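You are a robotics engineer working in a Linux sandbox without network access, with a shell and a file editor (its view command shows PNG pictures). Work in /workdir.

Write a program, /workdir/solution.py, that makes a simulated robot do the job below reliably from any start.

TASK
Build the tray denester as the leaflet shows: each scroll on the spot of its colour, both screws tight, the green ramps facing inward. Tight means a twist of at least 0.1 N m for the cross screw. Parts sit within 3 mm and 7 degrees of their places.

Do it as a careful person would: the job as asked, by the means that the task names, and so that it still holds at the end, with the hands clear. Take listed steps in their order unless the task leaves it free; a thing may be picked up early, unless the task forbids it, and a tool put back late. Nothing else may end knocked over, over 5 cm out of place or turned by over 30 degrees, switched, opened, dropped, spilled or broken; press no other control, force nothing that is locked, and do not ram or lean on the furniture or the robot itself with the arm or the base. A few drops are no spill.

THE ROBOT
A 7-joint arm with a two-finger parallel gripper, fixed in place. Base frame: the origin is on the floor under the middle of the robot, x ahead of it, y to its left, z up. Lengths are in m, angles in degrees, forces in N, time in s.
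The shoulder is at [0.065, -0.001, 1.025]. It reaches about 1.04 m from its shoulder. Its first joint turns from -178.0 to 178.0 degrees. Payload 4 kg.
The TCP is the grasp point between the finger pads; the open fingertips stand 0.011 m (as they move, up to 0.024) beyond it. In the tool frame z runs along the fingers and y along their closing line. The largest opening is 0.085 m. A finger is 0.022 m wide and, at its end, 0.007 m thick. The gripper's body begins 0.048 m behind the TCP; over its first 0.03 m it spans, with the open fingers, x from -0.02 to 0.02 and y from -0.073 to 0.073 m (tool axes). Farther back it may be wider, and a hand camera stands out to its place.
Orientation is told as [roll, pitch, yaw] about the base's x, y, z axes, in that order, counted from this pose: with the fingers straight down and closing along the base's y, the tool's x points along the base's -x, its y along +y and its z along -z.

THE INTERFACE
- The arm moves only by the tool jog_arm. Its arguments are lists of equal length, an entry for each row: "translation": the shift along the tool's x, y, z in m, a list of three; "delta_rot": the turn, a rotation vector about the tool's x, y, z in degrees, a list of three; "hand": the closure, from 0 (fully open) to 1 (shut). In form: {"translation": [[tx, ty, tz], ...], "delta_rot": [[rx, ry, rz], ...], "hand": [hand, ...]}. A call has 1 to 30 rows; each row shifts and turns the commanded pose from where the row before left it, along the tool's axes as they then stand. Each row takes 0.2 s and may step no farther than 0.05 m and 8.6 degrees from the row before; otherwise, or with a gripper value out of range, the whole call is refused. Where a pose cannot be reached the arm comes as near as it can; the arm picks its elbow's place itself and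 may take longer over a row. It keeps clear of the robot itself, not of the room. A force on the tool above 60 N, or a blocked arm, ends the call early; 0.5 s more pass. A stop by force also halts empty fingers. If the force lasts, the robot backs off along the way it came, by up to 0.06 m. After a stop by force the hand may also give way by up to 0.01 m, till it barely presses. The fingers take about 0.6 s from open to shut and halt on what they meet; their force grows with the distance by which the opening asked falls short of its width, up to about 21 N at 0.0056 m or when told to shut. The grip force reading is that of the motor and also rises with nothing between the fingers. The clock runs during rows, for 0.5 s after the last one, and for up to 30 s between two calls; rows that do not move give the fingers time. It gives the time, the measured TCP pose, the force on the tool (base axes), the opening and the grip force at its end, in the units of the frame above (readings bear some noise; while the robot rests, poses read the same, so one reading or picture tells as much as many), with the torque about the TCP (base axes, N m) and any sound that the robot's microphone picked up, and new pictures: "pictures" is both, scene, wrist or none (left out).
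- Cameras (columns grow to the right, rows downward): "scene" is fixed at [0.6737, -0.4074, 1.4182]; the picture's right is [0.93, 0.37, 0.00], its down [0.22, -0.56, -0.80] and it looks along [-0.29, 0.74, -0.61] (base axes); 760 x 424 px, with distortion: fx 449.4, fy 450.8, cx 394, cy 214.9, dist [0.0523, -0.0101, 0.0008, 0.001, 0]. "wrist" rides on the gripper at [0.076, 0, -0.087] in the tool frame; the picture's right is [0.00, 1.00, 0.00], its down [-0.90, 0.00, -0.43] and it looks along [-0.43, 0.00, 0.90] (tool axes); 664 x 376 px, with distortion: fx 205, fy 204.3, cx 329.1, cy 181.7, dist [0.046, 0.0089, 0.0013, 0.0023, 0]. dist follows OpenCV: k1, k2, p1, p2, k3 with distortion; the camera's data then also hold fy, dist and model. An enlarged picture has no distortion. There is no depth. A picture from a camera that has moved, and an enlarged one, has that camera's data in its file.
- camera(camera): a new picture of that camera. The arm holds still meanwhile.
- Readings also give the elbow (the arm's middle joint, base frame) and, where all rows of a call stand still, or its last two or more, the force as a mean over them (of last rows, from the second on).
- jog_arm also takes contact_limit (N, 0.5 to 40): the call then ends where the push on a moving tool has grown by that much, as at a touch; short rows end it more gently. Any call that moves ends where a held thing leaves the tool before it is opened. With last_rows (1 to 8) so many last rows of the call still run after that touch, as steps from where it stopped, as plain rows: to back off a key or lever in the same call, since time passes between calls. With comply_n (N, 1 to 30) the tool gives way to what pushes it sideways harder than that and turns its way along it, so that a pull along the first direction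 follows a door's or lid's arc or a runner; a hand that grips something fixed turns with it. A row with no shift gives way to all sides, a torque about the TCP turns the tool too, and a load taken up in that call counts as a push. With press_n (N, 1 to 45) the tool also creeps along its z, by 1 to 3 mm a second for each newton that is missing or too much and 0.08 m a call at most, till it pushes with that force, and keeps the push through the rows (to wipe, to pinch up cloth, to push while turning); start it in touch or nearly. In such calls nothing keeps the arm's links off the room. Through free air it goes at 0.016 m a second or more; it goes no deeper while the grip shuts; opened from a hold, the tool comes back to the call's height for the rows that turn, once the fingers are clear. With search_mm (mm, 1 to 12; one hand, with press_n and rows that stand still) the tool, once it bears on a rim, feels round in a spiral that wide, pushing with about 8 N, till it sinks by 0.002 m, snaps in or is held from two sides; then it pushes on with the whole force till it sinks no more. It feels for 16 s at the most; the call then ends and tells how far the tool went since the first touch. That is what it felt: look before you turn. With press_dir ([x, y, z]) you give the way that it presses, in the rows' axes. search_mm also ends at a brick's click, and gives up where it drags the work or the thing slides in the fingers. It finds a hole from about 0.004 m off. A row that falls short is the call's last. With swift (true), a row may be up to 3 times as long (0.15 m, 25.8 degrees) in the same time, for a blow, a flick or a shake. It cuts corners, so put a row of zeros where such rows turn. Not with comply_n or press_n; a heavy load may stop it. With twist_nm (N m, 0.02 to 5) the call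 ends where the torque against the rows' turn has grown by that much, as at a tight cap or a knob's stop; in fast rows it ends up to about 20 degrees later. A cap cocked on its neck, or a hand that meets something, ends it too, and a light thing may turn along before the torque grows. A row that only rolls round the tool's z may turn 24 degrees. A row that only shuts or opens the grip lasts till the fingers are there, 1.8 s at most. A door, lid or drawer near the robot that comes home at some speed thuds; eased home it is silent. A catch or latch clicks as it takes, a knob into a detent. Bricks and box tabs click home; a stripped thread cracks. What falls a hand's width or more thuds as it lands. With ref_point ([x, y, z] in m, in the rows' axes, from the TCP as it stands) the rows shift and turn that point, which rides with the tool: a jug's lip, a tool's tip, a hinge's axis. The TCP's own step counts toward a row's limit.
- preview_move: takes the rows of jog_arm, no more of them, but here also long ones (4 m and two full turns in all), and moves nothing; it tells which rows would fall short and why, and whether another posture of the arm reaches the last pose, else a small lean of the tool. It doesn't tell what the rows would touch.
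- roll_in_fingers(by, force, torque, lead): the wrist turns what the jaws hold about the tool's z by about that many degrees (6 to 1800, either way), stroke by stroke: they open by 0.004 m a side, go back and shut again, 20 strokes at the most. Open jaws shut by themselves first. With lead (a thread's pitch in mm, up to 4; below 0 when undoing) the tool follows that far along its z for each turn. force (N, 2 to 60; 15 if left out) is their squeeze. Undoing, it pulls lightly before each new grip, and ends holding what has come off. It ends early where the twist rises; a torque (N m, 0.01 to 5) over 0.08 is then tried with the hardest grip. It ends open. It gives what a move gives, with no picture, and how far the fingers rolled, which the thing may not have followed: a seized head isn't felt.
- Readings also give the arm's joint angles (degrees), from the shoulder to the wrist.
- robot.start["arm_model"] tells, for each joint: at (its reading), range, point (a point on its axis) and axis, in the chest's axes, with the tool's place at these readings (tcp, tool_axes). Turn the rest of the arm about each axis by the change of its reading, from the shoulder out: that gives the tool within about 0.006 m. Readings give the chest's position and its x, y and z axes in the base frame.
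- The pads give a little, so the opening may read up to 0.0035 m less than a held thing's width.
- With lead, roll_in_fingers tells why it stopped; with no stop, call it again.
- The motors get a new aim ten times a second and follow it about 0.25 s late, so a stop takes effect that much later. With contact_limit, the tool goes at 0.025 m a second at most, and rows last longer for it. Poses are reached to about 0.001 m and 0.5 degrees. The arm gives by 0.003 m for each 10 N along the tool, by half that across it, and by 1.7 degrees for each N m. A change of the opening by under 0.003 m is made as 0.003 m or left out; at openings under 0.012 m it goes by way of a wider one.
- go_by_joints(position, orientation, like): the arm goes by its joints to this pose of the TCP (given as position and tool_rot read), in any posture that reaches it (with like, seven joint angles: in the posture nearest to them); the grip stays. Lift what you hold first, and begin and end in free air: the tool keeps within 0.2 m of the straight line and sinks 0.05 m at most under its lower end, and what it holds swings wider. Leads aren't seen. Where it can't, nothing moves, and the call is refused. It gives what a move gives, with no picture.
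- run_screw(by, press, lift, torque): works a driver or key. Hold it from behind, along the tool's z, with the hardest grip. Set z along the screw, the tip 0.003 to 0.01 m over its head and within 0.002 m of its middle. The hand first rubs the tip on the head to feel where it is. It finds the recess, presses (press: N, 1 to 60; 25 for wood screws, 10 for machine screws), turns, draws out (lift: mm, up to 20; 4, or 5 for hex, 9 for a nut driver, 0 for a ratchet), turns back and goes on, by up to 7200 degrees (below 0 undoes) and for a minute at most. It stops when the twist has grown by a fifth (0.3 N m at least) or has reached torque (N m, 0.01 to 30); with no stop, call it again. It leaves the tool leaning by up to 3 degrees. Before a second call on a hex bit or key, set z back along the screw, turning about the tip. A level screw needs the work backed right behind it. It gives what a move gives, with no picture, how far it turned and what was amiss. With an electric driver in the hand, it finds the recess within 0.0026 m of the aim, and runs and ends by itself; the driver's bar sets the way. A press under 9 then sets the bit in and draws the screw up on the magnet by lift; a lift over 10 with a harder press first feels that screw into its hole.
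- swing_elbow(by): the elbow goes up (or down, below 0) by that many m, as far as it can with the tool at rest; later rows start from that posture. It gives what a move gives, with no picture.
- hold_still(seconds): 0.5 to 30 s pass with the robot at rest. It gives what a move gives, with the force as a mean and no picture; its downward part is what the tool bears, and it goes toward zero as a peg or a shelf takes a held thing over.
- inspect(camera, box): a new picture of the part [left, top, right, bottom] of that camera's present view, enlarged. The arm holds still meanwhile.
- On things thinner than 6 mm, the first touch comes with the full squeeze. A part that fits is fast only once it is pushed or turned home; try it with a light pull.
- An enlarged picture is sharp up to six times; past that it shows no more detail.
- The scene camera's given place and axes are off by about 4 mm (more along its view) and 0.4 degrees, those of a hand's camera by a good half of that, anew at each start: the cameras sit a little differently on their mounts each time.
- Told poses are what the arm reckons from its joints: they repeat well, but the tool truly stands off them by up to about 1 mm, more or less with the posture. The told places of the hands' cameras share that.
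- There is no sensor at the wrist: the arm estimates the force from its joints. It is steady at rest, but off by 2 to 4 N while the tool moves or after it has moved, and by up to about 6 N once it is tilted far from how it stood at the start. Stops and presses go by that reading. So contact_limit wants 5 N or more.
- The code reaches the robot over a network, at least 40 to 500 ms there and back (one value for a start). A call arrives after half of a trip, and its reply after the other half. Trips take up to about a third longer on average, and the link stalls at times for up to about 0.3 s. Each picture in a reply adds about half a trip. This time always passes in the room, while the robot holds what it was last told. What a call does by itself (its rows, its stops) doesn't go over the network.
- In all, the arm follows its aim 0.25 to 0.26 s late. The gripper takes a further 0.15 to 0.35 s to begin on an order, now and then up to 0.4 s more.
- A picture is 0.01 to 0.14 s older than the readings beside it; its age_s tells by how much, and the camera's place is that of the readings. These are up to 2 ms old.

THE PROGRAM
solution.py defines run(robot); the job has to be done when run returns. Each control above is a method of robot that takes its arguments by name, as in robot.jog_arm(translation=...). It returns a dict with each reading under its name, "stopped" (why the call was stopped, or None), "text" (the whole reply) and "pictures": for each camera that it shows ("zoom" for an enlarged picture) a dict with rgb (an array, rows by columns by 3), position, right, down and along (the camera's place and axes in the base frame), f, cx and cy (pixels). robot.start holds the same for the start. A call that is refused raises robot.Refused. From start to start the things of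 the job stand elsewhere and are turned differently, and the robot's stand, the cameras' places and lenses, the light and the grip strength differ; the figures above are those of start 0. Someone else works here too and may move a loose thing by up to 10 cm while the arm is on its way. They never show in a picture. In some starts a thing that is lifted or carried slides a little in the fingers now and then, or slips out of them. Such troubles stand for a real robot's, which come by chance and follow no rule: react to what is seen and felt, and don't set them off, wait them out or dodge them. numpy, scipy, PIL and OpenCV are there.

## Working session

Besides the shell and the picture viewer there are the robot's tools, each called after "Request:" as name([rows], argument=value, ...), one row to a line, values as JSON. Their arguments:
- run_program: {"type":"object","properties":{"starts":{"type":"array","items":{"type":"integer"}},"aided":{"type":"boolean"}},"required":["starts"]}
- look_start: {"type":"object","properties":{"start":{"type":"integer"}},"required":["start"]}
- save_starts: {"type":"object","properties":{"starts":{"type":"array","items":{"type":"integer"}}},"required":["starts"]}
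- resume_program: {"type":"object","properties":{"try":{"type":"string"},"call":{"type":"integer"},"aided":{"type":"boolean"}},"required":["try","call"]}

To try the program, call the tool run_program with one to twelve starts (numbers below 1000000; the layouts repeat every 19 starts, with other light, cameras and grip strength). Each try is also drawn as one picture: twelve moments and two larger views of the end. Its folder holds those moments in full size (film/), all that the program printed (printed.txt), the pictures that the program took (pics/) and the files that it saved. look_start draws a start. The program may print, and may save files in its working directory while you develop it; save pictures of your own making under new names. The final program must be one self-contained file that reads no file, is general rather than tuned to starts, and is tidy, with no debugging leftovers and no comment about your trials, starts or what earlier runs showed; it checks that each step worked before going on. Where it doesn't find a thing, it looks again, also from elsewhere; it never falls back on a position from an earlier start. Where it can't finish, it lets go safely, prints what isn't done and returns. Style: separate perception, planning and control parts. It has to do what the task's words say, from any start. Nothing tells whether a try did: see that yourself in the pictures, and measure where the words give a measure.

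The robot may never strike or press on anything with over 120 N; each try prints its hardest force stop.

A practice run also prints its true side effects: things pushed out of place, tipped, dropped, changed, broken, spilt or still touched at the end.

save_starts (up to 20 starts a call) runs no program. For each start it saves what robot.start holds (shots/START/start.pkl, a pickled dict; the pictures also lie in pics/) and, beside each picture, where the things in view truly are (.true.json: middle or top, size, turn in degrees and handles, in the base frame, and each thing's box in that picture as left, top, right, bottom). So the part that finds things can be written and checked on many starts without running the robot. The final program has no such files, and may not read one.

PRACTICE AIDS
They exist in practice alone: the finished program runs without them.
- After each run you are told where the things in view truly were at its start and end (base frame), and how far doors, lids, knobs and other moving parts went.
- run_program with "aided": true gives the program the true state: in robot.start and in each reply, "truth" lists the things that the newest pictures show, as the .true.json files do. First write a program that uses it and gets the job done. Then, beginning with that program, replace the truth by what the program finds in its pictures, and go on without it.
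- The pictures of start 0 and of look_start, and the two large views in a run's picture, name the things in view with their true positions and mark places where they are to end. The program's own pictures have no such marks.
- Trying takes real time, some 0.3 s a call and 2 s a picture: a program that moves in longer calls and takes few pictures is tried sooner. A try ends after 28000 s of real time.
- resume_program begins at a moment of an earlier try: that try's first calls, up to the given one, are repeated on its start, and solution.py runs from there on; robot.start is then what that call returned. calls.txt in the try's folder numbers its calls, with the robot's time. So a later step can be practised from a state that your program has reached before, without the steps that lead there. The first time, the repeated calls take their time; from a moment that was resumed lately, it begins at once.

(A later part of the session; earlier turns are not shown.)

```bash
cd /workdir; ls; wc -l src/*.py dev/*.py; cat dev/build.sh; ls runs | tail -30
```

```text
dev
pics
runs
shots
solution.py
src
src_027
start0
   297 src/a_geometry.py
   277 src/b_kit.py
   491 src/c_perception.py
   358 src/d_planning.py
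   123 src/e_control.py
   501 src/f_job.py
    15 dev/dbg.py
    25 dev/drops.py
    33 dev/layouts.py
    51 dev/lib0.py
    49 dev/lib1.py
    86 dev/meas.py
    12 dev/mlog.py
    10 dev/mont.py
    15 dev/ov.py
    15 dev/plan_test.py
    24 dev/stray_test.py
    22 dev/tr.py
    56 dev/wrap.py
    44 dev/x_drops.py
    17 dev/x_sab.py
    23 dev/x_trace.py
  2544 total
#!/bin/bash
# build.sh [final | extra.py]
cd /workdir
if [ "$1" = final ]; then cat src/*.py > solution.py; else cat src/*.py dev/wrap.py $1 > solution.py; fi
python -m pyflakes solution.py 2>/dev/null; python -c "import ast;ast.parse(open('solution.py').read())"; wc -l solution.py
022_start2
023_start2
024_start2
025_start1
026_start1
027_start11
027_start3
027_start4
027_start5
027_start6
027_start8
028_start1
028_start5
028_start6
029_start11
029_start2
029_start3
029_start4
029_start5
029_start8
030_start20
030_start21
030_start26
030_start28
030_start30
030_start32
030_start33
030_start35
030_start36
030_start37
```

```bash
cd /workdir; cat src/a_geometry.py src/b_kit.py
```

```text
"""Builds the tray denester from the parts on the two boards, in the leaflet's order.

Lengths are in mm and angles in degrees; a pose is a 4 x 4 matrix. The file has five parts:
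geometry, the kit's shapes, perception, planning and control, and the job that ties them up.
"""
from contextlib import suppress
from dataclasses import dataclass, field
from functools import cache, cached_property
from itertools import combinations, product

import cv2
import numpy as np
from scipy.ndimage import map_coordinates, maximum_filter1d
from scipy.optimize import least_squares
from scipy.spatial import ConvexHull, cKDTree
from scipy.spatial.transform import Rotation


class Trouble(Exception):
    """A step didn't work out; it may be tried again."""


class Lost(Exception):
    """The job can't be finished."""


# ======================================================================================
# Geometry
# ======================================================================================

UP = np.array([0.0, 0.0, 1.0])
inverse = np.linalg.inv
length = np.linalg.norm


def rigid(axes, origin):
    pose = np.eye(4)
    pose[:3, :3], pose[:3, 3] = axes, origin
    return pose


def twist(values):
    """The poses for [x, y, z, rotation vector]; takes one such row or many."""
    values = np.asarray(values, float)
    poses = np.tile(np.eye(4), values.shape[:-1] + (1, 1))
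    poses[..., :3, :3] = Rotation.from_rotvec(values[..., 3:], degrees=True).as_matrix()
    poses[..., :3, 3] = values[..., :3]
    return poses


def untwist(pose):
    return np.r_[pose[:3, 3], Rotation.from_matrix(pose[:3, :3]).as_rotvec(degrees=True)]


def at(x=0.0, y=0.0, z=0.0, yaw=0.0):
    return twist([x, y, z, 0, 0, yaw])


def turn(x=0.0, y=0.0, z=0.0):
    return twist([0, 0, 0, x, y, z])


def raised(pose, height):
    return at(z=height) @ pose


def turned_about(point, rotation, pose):
    return at(*point) @ turn(*rotation) @ at(*-np.asarray(point)) @ pose


def carry(pose, points):
    """Points of a pose's frame in the frame outside; many poses give one set each."""
    return points @ np.swapaxes(pose[..., :3, :3], -1, -2) + pose[..., None, :3, 3]


def unit(vectors):
    return vectors / (length(vectors, axis=-1, keepdims=True) + 1e-12)


def yaw_of(pose):
    return bearing(pose[:, 0])


def bearing(vector):
    return np.degrees(np.arctan2(vector[1], vector[0]))


def angle_between(a, b):
    return np.degrees(np.arctan2(length(np.cross(a, b)), np.dot(a, b)))


def wrapped(angle):
    return (angle + 180) % 360 - 180


def span(limit, step):
    """Evenly spaced values from -limit to limit, the smallest first."""
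    count = int(round(limit / step))
    return sorted(np.arange(-count, count + 1) * step, key=abs)


def thinned(features, gap):
    """The indices of those rows that have no earlier one of them within `gap`."""
    tree, free, kept = cKDTree(features), np.ones(len(features), bool), []
    for k, feature in enumerate(features):
        if free[k]:
            kept.append(k)
            free[tree.query_ball_point(feature, gap)] = False
    return kept


def some(rows, count):
    return rows[np.linspace(0, len(rows) - 1, count).astype(int)]


def segment(a, b, spacing):
    """Points along a straight edge, each as [x, y, z, tangent]."""
    a, b = np.asarray(a, float), np.asarray(b, float)
    count = max(1, int(length(b - a) / spacing))
    share = (np.arange(count)[:, None] + 0.5) / count
    return np.c_[a + share * (b - a), np.tile(unit(b - a), (count, 1))]


def circle(x, y, z, radius, spacing=2.0):
    angle = np.linspace(0, 2 * np.pi, max(16, int(6.3 * radius / spacing)), endpoint=False)
    c, s = np.cos(angle), np.sin(angle)
    return np.c_[x + radius * c, y + radius * s, z + 0 * c, -s, c, 0 * c]


def rectangle(x, y, z, half_x, half_y, spacing=4.0):
    corners = [(x + i * half_x, y + j * half_y, z) for i, j in ((-1, -1), (1, -1), (1, 1), (-1, 1))]
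    return np.vstack([segment(corners[k - 1], corners[k], spacing) for k in range(4)])


class Block:
    """A convex solid with flat faces."""

    def __init__(self, corners, spacing=3.0):
        corners = np.array(list(corners), float)
        self.planes = np.unique(ConvexHull(corners).equations.round(5), axis=0)
        on = abs(corners @ self.planes[:, :3].T + self.planes[:, 3]) < 0.01
        self.lines = np.vstack([segment(corners[i], corners[j], spacing)
                                for i, j in combinations(range(len(corners)), 2)
                                if (on[i] & on[j]).sum() > 1])
        self.hull = np.vstack([corners, self.lines[:, :3]])

    def edges(self, eye):
        return self.lines

    def contains(self, points):
        return (points @ self.planes[:, :3].T + self.planes[:, 3]).max(-1) < -0.15


class Lathe:
    """A round solid about z, from (radius, z) pairs going up; `rims` are those that show.

    `lines` run along it: -1 and 1 are its two sides, and those between are the streaks on shiny metal.
    """

    def __init__(self, profile, rims, spacing=2.0, lines=(-1, 1)):
        self.profile, self.spacing, self.lines = np.array(profile, float), spacing, lines
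        self.rims = [circle(0, 0, profile[k][1], profile[k][0], spacing) for k in rims]
        self.hull = np.vstack([circle(0, 0, z, radius, 4)[:, :3] for radius, z in profile])

    def edges(self, eye):
        found = list(self.rims)
        for (r0, z0), (r1, z1) in zip(self.profile, self.profile[1:]):
            if z1 == z0:
                continue
            cosine = (r0 + (r1 - r0) / (z1 - z0) * (eye[2] - z0)) / (np.hypot(*eye[:2]) + 1e-9)
            for side in self.lines if abs(cosine) < 1 else ():
                angle = np.arctan2(eye[1], eye[0]) + side * np.arccos(cosine)
                c, s = np.cos(angle), np.sin(angle)
                found.append(segment((r0 * c, r0 * s, z0), (r1 * c, r1 * s, z1), self.spacing))
        return np.vstack(found or [np.zeros((0, 6))])

    def contains(self, points):
        radius, z = self.profile.T
        limit = np.interp(points[..., 2], z, radius, left=0, right=0)
        return np.hypot(points[..., 0], points[..., 1]) < limit - 0.15


class Coil:
    """A round ridge that winds about z in whole turns from the x side; `way` is 1 or -1.

    Its edges show only outside the radius `core`.
    """

    def __init__(self, radius, thickness, z0, pitch, turns, way, core=0.0):
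        self.radius, self.thickness, self.core = radius, thickness, core
        self.z0, self.pitch, self.turns, self.way = z0, pitch, turns, way
        share = np.linspace(0, turns, 50 * turns)
        c, s = np.cos(2 * np.pi * share), way * np.sin(2 * np.pi * share)
        self.spine = np.c_[radius * c, radius * s, z0 + pitch * share]
        self.course = unit(np.gradient(self.spine, axis=0))
        self.hull = self.spine + thickness * np.c_[c, s, 0 * c]

    def edges(self, eye):
        aside = self.thickness * unit(np.cross(self.course, eye - self.spine))
        flanks = [self.spine + side * aside for side in (-1, 1)]
        edges = np.vstack([np.c_[flank, unit(np.gradient(flank, axis=0))] for flank in flanks])
        return edges[np.hypot(edges[:, 0], edges[:, 1]) > self.core]

    def contains(self, points):
        share = self.way * np.arctan2(points[..., 1], points[..., 0]) / (2 * np.pi) % 1
        level = (points[..., 2] - self.z0) / self.pitch - share
        off = (level - np.clip(level.round(), 0, self.turns - 1)) * self.pitch
        return np.hypot(np.hypot(points[..., 0], points[..., 1]) - self.radius, off) < self.thickness - 0.15


class Shape:
    """Solids, further edges that lie on them, and upright holes, each as (x, y, z of its rim, radius).

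    `bulk` holds further solids, whose edges aren't looked for.
    """

    def __init__(self, solids=(), marks=(), holes=(), bulk=()):
        self.solids, self.holes, self.matter = list(solids), holes, list(solids) + list(bulk)
        self.marks = list(marks) + [circle(*hole, 1.2) for hole in holes]

    def edges(self, eye):
        return np.vstack([solid.edges(eye) for solid in self.solids] + self.marks)

    def contains(self, points):
        inside = np.zeros(points.shape[:-1], bool)
        for solid in self.solids:
            inside |= solid.contains(points)
        for x, y, _, radius in self.holes:
            inside &= np.hypot(points[..., 0] - x, points[..., 1] - y) > radius + 1.5
        return inside

    @cached_property
    def outline(self):
        """Points on all the edges that may show."""
        eyes = ((900, 0, 0), (0, 900, 0))
        return np.unique(np.vstack([self.edges(np.array(eye, float))[:, :3] for eye in eyes]), axis=0)

    @cached_property
    def surface(self):
        """Points all round the shape, to keep the hand clear of."""
        return np.vstack([solid.hull for solid in self.matter] + ([self.outline[::2]] if self.solids else []))

    @cached_property
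    def middle(self):
        return (self.outline.min(0) + self.outline.max(0)) / 2

    def resting(self, attitude):
        """The pose in which the shape, turned to an attitude, rests on the plane z = 0 over the origin."""
        pose = attitude @ at(*-self.middle)
        return raised(pose, -carry(pose, self.surface)[:, 2].min())


def box(half_x, half_y, z0, z1, spacing=3.0, x=0.0, y=0.0):
    return Block(product((x - half_x, x + half_x), (y - half_y, y + half_y), (z0, z1)), spacing)


def peg(x, y, radius, z0, z1):
    return Block(np.vstack([circle(x, y, z, radius)[::2, :3] for z in (z0, z1)]), 6)


class Relief:
    """The heights, mm by mm, of shapes that stand at their poses on a level ground."""

    HALF = 1200

    def __init__(self, bodies, ground):
        self.points = np.vstack([carry(pose, shape.surface) for shape, pose in bodies] or [np.zeros((0, 3))])
        heights = np.full((2 * self.HALF, 2 * self.HALF), ground, np.float32)
        for hull in (carry(pose, solid.hull) for shape, pose in bodies for solid in shape.matter):
            cells, faces = self.cells(hull), np.unique(ConvexHull(hull).equations.round(4), axis=0)
            outline = cv2.convexHull(cells - cells.min(0))
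            cover = cv2.fillConvexPoly(np.zeros(np.ptp(cells, axis=0)[::-1] + 1, np.uint8), outline, 1)
            x, y = (np.argwhere(cover)[:, ::-1] + cells.min(0)).T
            a, b, c, d = some(faces[faces[:, 2] > 0.2], 8).T[..., None]
            tops = (-(a * (x - self.HALF) + b * (y - self.HALF) + d) / c).min(0)
            heights[y, x] = np.maximum(heights[y, x], np.minimum(tops, hull[:, 2].max()))
        self.maps = {0: heights}

    def cells(self, points):
        return np.clip(points[..., :2] + self.HALF + 0.5, 0, 2 * self.HALF - 1).astype(np.int32)

    def height(self, points, margin=0):
        """The greatest height within `margin` of each point."""
        if margin not in self.maps:
            disc = cv2.getStructuringElement(cv2.MORPH_ELLIPSE, (2 * margin + 1, 2 * margin + 1))
            self.maps[margin] = cv2.dilate(self.maps[0], disc)
        cells = self.cells(points)
        return self.maps[margin][cells[..., 1], cells[..., 0]]

    def headroom(self, points, margin=0):
        """How far the points could sink before one touches something."""
        return (points[:, 2] - self.height(points, margin)).min()

    def contains(self, points):
        return points[..., 2] < self.height(points) - 2


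# ======================================================================================
# The kit and the hand: shapes, places and grips
# ======================================================================================

CORNERS = list(product((-1, 1), (-1, 1)))
DOWN = turn(y=180)
BENCH_HEIGHT = 740.0
FINGERTIP = 24.0

# The base's frame lies in the middle of its plate's top, x along the bench, y away from the robot.
PLATE_HEIGHT = 30.0
POST = np.array([0.0, -64.0, 35.0])
BAR_TOP = 45.0
SLOT_WALL = 67.5
BASE = Shape(marks=[circle(40 * i, 67.3 * j, 0.1, 19.4, 3) for i, j in CORNERS]
             + [circle(80.2 * i, 54.1 * j, 24.6, 10.8) for i, j in CORNERS]
             + [rectangle(40 * i, 64 * j, 11.5, 4.75, 4.75, 3) for i, j in CORNERS]
             + [circle(0, 64 * j, POST[2], 7.5) for j in (-1, 1)]
             + [rectangle(80 * i, 0, 15, 5.5, 14.3, 3) for i in (-1, 1)]
             + [rectangle(0, 0, 0, 67.3, 47, 6)],
             bulk=[solid for i in (-1, 1) for solid in (
                 box(107.5, 22.5, -30, 0, 5, y=69.5 * i), box(20, 47, -30, 0, 5, x=87.5 * i),
                 box(12, 21.5, 0, 15, 4, x=80 * i), peg(0, 64 * i, 7.5, 0, POST[2]))]
             + [solid for i, j in CORNERS for solid in (
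                 peg(80 * i, 54 * j, 11, 0, 24.6), box(4.8, 4.8, 0, 11.5, 5, 40 * i, 64 * j),
                 box(11, 11, -30, -24, 6, 118 * i, 72 * j))])
BASE_PATTERN = [("blue" if i == j else "yellow", PLATE_HEIGHT, [(40 * i, 67 * j, 16, 16, 1)]) for i, j in CORNERS]

# Every other frame lies in the middle of the thing's underside; the driver's lies at its tip
# and the leaflet's in the middle of its foot.
LEAFLET_SLOPE = np.array([0.0, 145.0, 260.0])  # from the middle of its foot to the middle of its top
LEAFLET = Shape(bulk=[box(222, 9, 0, 32.5 * step, 15, y=18 * step - 17) for step in range(1, 9)])
BOARD = Shape([box(130, 70, 0, 20, 6)])
FITTED_BOARD = Shape(BOARD.solids, bulk=[box(3.5, 20, 20, 27, 5, x, -34) for x in (-89, -49, 49, 89)]
                     + [peg(x, 35, 5, 20, 34) for x in (-100, -45)] + [box(10, 19, 20, 34, 5, x, 35) for x in (25, 95)])
BOARD_PATTERN = [("tan", 20, [(0, 0, 130, 70, 1), (-145, 0, 10, 70, -0.25), (145, 0, 10, 70, -0.25),
                              (0, -85, 130, 10, -0.25), (0, 85, 130, 10, -0.25)])]
BAR = Shape([box(53.2, 11.1, 0, 9.9)], holes=[(-40, 0, 9, 4.5), (0, 0, 9, 3.25), (40, 0, 9, 4.5)])
SCREW = Shape([Lathe([(5.35, 16), (5.35, 18.5), (4.3, 19.8)], [1, 2], 0.8)])
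WHOLE_SCREW = Shape([Lathe(SCREW.solids[0].profile, [0, 1, 2], 0.8), Lathe([(2.5, 0), (3, 0.5), (3, 16)], [1], 0.8)])
GUIDE = Shape([Block([(x, y, z) for y in (-19.9, 19.9)
                      for x, z in ((11.9, 14.3), (11.9, 65.8), (3, 65.8), (-11.9, 33.3), (-11.9, 14.3))], 2)])
WHOLE_GUIDE = Shape(GUIDE.solids + [box(5, 13.8, 0, 14.3, 2)])
ROD = Shape([Lathe([(6, 0), (6, 124)], [0, 1], 2.5),
             Lathe([(4, 124), (4, 138.1), (1.55, 140.6)], [1, 2], 1.0)])
FRAME = Shape(marks=[rectangle(0, 0, 9.5, 94, 66), rectangle(0, 0, 9.5, 71.2, 41.5)],
              holes=[(80 * i, 54 * j, 8, 4.3) for i, j in CORNERS],
              bulk=[solid for i in (-1, 1) for solid in (
                  box(94, 12.2, 0, 9.5, 5, y=53.8 * i), box(11.4, 41.5, 0, 9.5, 5, x=82.6 * i))])
FRAME_REST = Shape(bulk=[box(6, 72, 0, 12, 5, x=45 * i) for i in (-1, 1)] + [box(39, 8, 0, 8, 5)])
FRAME_PATTERN = [("red", 21, [(0, -54, 94, 11, 0.25), (0, 54, 94, 11, 0.25), (-82, 0, 11, 42, 0.25),
                              (82, 0, 11, 42, 0.25), (0, 0, 60, 30, -1)])]
DRIVER = Shape([Lathe([(0.5, 0), (3, 4.5), (3, 102.4)], [1], 1.5),
                Lathe([(5, 102.4), (10.5, 103), (12.9, 107), (13, 112), (11.9, 120), (12.3, 127), (15.2, 143),
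                       (15.7, 152), (15.9, 194), (15, 199), (10, 202.7)], [-1], 2.5)],
               [circle(0, 0, 15.3, 3, 1), circle(0, 0, 126.8, 12.3), circle(0, 0, 187.7, 15.9)])
BIT = Shape([Lathe([(3, 4.5), (3, 40)], [], 0.8)],
            [circle(0, 0, 16.5, 3, 0.4)] + [segment((0, 3 * j, 4.4), (0, j, 3), 0.4) for j in (-1, 1)])
DRIVER_PATTERN = [("blue", 18, [(43, 0, 10, 9, 1)]), ("dark", 18, [(0, 0, 26, 11, 1), (0, 30, 26, 6, -0.3), (0, -30, 26, 6, -0.3)]),
                  ("blue", 18, [(-38, 0, 6, 10, 1)])]
DRIVER_GRIP = 156.0
DRIVER_WIDTH = 31.7
DRIVER_LYING = at(DRIVER_GRIP, 0, 6.6) @ turn(y=-86.5)


def scroll_shape(way):
    return Shape([Lathe([(15.5, 0), (15.5, 32.5), (14.1, 34)], [0, 1]),
                  Lathe([(4, 34), (4, 46), (2.5, 47.6)], [1, 2], 1.0),
                  Coil(17.2, 1.25, 3.4, 8.85, 3, way, 17.6)])


def scroll_likeness(way):
    """A scroll as it shows from all sides."""
    return Shape([Lathe([(15.5, 0), (15.5, 32.5), (14.1, 34)], [0, 1], 1.2),
                  Lathe([(4, 34), (4, 46), (2.5, 47.6)], [1], 1.0, (-1, 0, 1)),
                  Coil(16.1, 2.2, 3.4, 8.85, 3, way)])


def rod_likeness(lines):
    return Shape([Lathe([(6, 0), (6, 124)], [], 1 + 0.6 * len(lines), lines),
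                  Lathe([(4, 124), (4, 138.1), (1.55, 140.6)], [1], 0.5 * len(lines), lines)],
                 [circle(0, 0, z, 6, 0.9) for z in (0, 124)])


def finger_extent(z, opening):
    """How far a finger reaches along the tool's x and y at a level of the tool's z."""
    knuckle, half = 61 + opening / 7, opening / 2
    return (np.interp(z, [-48, -15, -14], [20, 18, 11]),
            np.interp(z, [-48, -15, 14, 23], [knuckle, half + 27, half + 13, half + 7]))


def finger_gap(points, opening):
    """How far points in the tool's frame are from the fingers and the gripper; inside is below 0."""
    x, y, z = abs(points[..., 0]), abs(points[..., 1]), points[..., 2]
    wide, outer = finger_extent(z, opening)
    return np.max([x - wide, y - outer, np.where(z > -48, opening / 2, -99) - y, z - 23, -78 - z], axis=0)


def hand_gap(points, opening):
    """The same for the whole hand, with its body and its camera."""
    x, y, z = np.moveaxis(points, -1, 0)
    body = np.maximum(np.hypot(x, y) - 46, z + 70)
    camera = np.max([abs(x - 15) - 80, abs(y) - 32, z + 72], axis=0)
    return np.min([finger_gap(points, opening), body, camera], axis=0)


@cache
def hand_points(opening):
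    """Points all over the hand, in the tool's frame."""
    points = list(product(np.linspace(-65, 95, 21), np.linspace(-32, 32, 9), [-72]))
    points += [point for z in range(-70, -360, -12) for point in circle(0, 0, z, 48, 12)[:, :3]]
    for z in (23.5, 19, 14, 7, 0, -7, -15, -25, -36, -48, -60):
        wide, outer = finger_extent(z, opening)
        across = np.linspace(opening / 2, outer, 3 + int(24 - z) // 12)
        points += product(np.linspace(-wide, wide, 7), np.r_[across, -across], [z])
    return np.array(points)


def grips(point, pad, spins, pitches=(0,), cost=0.0):
    """Poses of the hand, with their costs, that have `point` between the pads, `pad` beyond the TCP."""
    return [(at(*point, spin) @ DOWN @ turn(y=pitch) @ at(z=-pad - 0.1 * abs(pitch)), cost + 0.5 * abs(pitch))
            for spin, pitch in product(spins, pitches)]


def pinches(heights, best, width, spins=(0,), x=0.0):
    """Frames with y along a closing line through a part, each with the part's width there and a cost."""
    return [(at(x, 0, z, spin), width, 0.3 * abs(z - best)) for z, spin in product(heights, spins)]


@dataclass(eq=False)
class Astray:
    """How a sort of part is found and taken when it has left its holder."""
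    likenesses: list        # its shape for the search: first the one that is found most easily, last the truest
    cell: float             # the step of the search
    extent: tuple           # its half sizes along those axes whose direction shows
    lies: list              # the attitudes in which it can rest
    pinches: list           # where it can be gripped, the best first
    tinted: list = ()       # lines inside it that have its colour
    lays: list = ()         # the attitudes in which it may be laid down to be gripped anew, the best first
    shallower: float = 6.0  # how much higher than in its holder it may be gripped
    hole: float = 0.0       # the depth of its hole in the holder
    ways: tuple = (0, 180)  # the turns about its z with which it goes back into the holder
    rolls: tuple = (0,)     # how far from level the pads may close on it
    round: bool = False

    @cached_property
    def attitudes(self):
        """Its lies in all directions and tilted, as finely as the search needs."""
        tilts = sorted((tilt for tilt in product(span(33, 3), repeat=2) if length(tilt) < 34), key=length)
        yaws = twist([(0, 0, 0, 0, 0, yaw) for yaw in range(0, 360, 2)])
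        spins = (0, 90, 180, 270) if self.round and self.extent[0] else (0,)
        poses = np.concatenate([turn(*tilt) @ yaws @ lie @ at(yaw=spin)
                                for tilt, lie, spin in product(tilts, self.lies, spins)])
        return poses[thinned((poses[:, :3, :3] * self.extent).reshape(-1, 9), 2.2 * self.cell)]

    def righted(self, pose):
        """The same pose, but with its x upward if it is round and lies down."""
        return pose @ at(yaw=bearing(pose[2])) if self.round and abs(pose[2, 2]) < 0.7 else pose

    def tilt(self, pose):
        """By how much a pose is tilted from the nearest lie."""
        if self.round:
            return min(abs(angle_between(pose[2, :3], UP) - angle_between(lie[2, :3], UP)) for lie in self.lies)
        return min(angle_between(pose[2, :3], lie[2, :3]) for lie in self.lies)


@dataclass(eq=False)
class Kind:
    """What all parts of one sort share."""
    name: str
    shape: Shape     # as it shows in its holder and in its seat
    whole: Shape
    colour: str      # "" for bare metal or white
    width: float     # between the pads
    depth: float     # how far it goes into its seat
    spins: tuple     # turns about z with which it fits its seat
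    play: tuple      # how far it may sit from its place in its holder
    clarity: float   # the share of its edges that has to show there
    grips: list
    astray: Astray


ROUND = tuple(range(0, 360, 45))
ANY_WAY = tuple(span(180, 15)[:-1])
LYING = turn(y=-90)
SCROLLS = {colour: Kind(
    f"{colour} scroll", scroll_shape(way), scroll_shape(way), colour, 35.3, 12, (0,), (3, 3, 0.5, 0.2, 0.2, 0.3), 0.7,
    grips((0, 0, 20), 12.5, (35, 145), span(10, 10)) + grips((0, 0, 20), 12.5, (215, 325), span(10, 10), 10),
    Astray([scroll_likeness(way)], 2, (4, 0, 26), [at(), LYING],
           pinches((23, 28, 16), 23, 35.3) + pinches((23,), 23, 35.3, (45, 90, 135)),
           [circle(0, 0, z, 13) for z in (3, 17, 31)], [LYING], 12, ways=ANY_WAY, round=True))
    for colour, way in (("blue", -1), ("yellow", 1))}
BARS = Kind(
    "bearing bar", BAR, BAR, "", 22, 13, (0, 180), (3, 3, 0.5, 0.2, 0.2, 3), 0.7,
    [grip for x in span(8, 8) for grip in grips((x, 0, 5), 16, (0, 180), span(10, 10), 0.5 * abs(x))],
    Astray([BAR], 2, (53, 11, 0), [at(), turn(x=90)], [(at(x, 0, 5), 22, 0.3 * abs(x)) for x in span(48, 16)]))
SCREWS = Kind(
    "cross screw", SCREW, WHOLE_SCREW, "", 10.4, 11, ROUND, (3, 3, 0.3, 0.01, 0.01, 0.01), 0.6,
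    grips((0, 0, 18), 21, ROUND),
    Astray([WHOLE_SCREW], 1, (0, 0, 12), [turn(y=-79)], pinches((17.3,), 17.3, 10.4) + [(at(z=10) @ turn(x=90), 19.6, 15)],
           lays=[turn(y=-79)], shallower=1, hole=13, ways=ANY_WAY, round=True))
GUIDE_LIES = [turn(y=90), turn(x=90), turn(x=-90), turn(y=-115)]
GUIDES = Kind(
    "end guide", GUIDE, WHOLE_GUIDE, "green", 40, 13, (0,), (3, 3, 0.5, 0.5, 0.5, 3), 0.7,
    grips((5, 0, 45), 13, (0,), span(24, 6)) + grips((5, 0, 45), 13, (180,), span(24, 6), 3),
    Astray([WHOLE_GUIDE], 3, (0, 20, 30), [at()] + GUIDE_LIES,
           pinches((38,), 38, 40, x=3) + pinches((28, 20), 28, 23.8, (90,)) + pinches((26, 50), 38, 40, x=4),
           [rectangle(x, 0, z, half, 17) for x, z, half in ((0, 17, 9), (0, 32, 9), (7.5, 63, 2))],
           GUIDE_LIES, 12, hole=12))
RODS = Kind(
    "guide rod", ROD, ROD, "", 11.9, 25, ROUND, (3, 3, 0.5, 1, 1, 0.01), 0.65,
    grips((0, 0, 107), 12, (90, 270), span(24, 6)),
    Astray([rod_likeness((-1, -0.3, 0, 0.3, 1)), rod_likeness((-1, 1))], 2, (0, 0, 70), [at(), LYING],
           pinches((70, 84, 56, 98, 112, 42, 28), 70, 11.9), lays=[LYING], shallower=12, hole=17, ways=ANY_WAY, round=True))
FRAMES = Kind(
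    "top frame", FRAME, FRAME, "red", 23.5, 17, (0, 180), (3, 3, 0.7, 0.2, 0.2, 3), 0.5,
    [grip for side in (-1, 1) for grip in grips((0, 54 * side, 5), 13, (0, 180), span(24, 6))
     + grips((82.6 * side, 0, 5), 13, (90, 270), span(30, 6), 6)],
    Astray([FRAME], 4, (94, 66, 0), [at()],
           [(at(yaw=yaw) @ at(x, y, 5), 23.5, 0.2 * (abs(x) + y - 54))
            for yaw, y in ((0, 54), (180, 54), (90, 82.6), (270, 82.6)) for x in span(22, 22)],
           [rectangle(0, 0, 5, 82.6, 54)]))
DRIVERS = Kind(
    "driver", DRIVER, DRIVER, "", DRIVER_WIDTH, 0, (0,), (3, 3, 0.5, 0.01, 0.2, 3), 0.5, [],
    Astray([DRIVER], 3, (0, 0, 100), [turn(y=-86.5)], pinches((156, 170, 184), 156, DRIVER_WIDTH),
           ways=span(42, 6), rolls=span(20, 10), round=True))


@dataclass(eq=False)
class Holder:
    """What lies loose on the bench and holds parts. It is found by `shape`, which lies on its spot as `lie`."""
    name: str
    shape: Shape
    pattern: list
    body: Shape
    lie: np.ndarray = field(default_factory=at)
    ways: tuple = (0,)
    pose: np.ndarray = None


@dataclass(eq=False)
class Part:
    """`rest` is its pose on its holder's spot and `seat` its pose on the base."""
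    kind: Kind
    holder: Holder
    rest: np.ndarray
    seat: np.ndarray = None
    held: np.ndarray = None       # its pose in the tool's frame, while it is in the hand
    last_near: np.ndarray = None  # the point near which it lies, once it has left its holder
    placed: bool = False
    misses: list = field(default_factory=list)  # points at which it seemed to lie but couldn't be had

    @property
    def at_rest(self):
        return self.held is None and self.last_near is None and not self.placed


def parts_list():
    """The parts in the leaflet's order."""
    left = Holder("board with the scrolls and rods", BOARD, BOARD_PATTERN, BOARD)
    right = Holder("board with the bars, screws and guides", BOARD, BOARD_PATTERN, FITTED_BOARD)
    frame = Holder("top frame", FRAME, FRAME_PATTERN, FRAME_REST, at(z=12))
    far_first = ((1, 1), (-1, 1), (1, -1), (-1, -1))
    row = (99, 33, -33, -99)
    return ([Part(SCROLLS["blue" if i == j else "yellow"], left, at(x, -35, 20), at(40 * i, 64 * j))
             for x, (i, j) in zip(row, far_first)]
            + [Part(BARS, right, at(-69 * j, -35, 27), at(0, 64 * j, POST[2])) for j in (1, -1)]
            + [Part(SCREWS, right, at(x, 35, 21), at(0, 64 * j, 34)) for x, j in ((-100, 1), (-45, -1))]
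            + [Part(GUIDES, right, at(x, 35, 22), at(yaw=yaw) @ at(80, 0, 2)) for x, yaw in ((25, 180), (95, 0))]
            + [Part(RODS, left, at(x, 35, 3), at(80 * i, 54 * j)) for x, (i, j) in zip(row, far_first)]
            + [Part(FRAMES, frame, frame.lie, at(z=124))])


def driver_part():
    return Part(DRIVERS, Holder("driver", DRIVER, DRIVER_PATTERN, None, DRIVER_LYING, (0, 180)), DRIVER_LYING)
```

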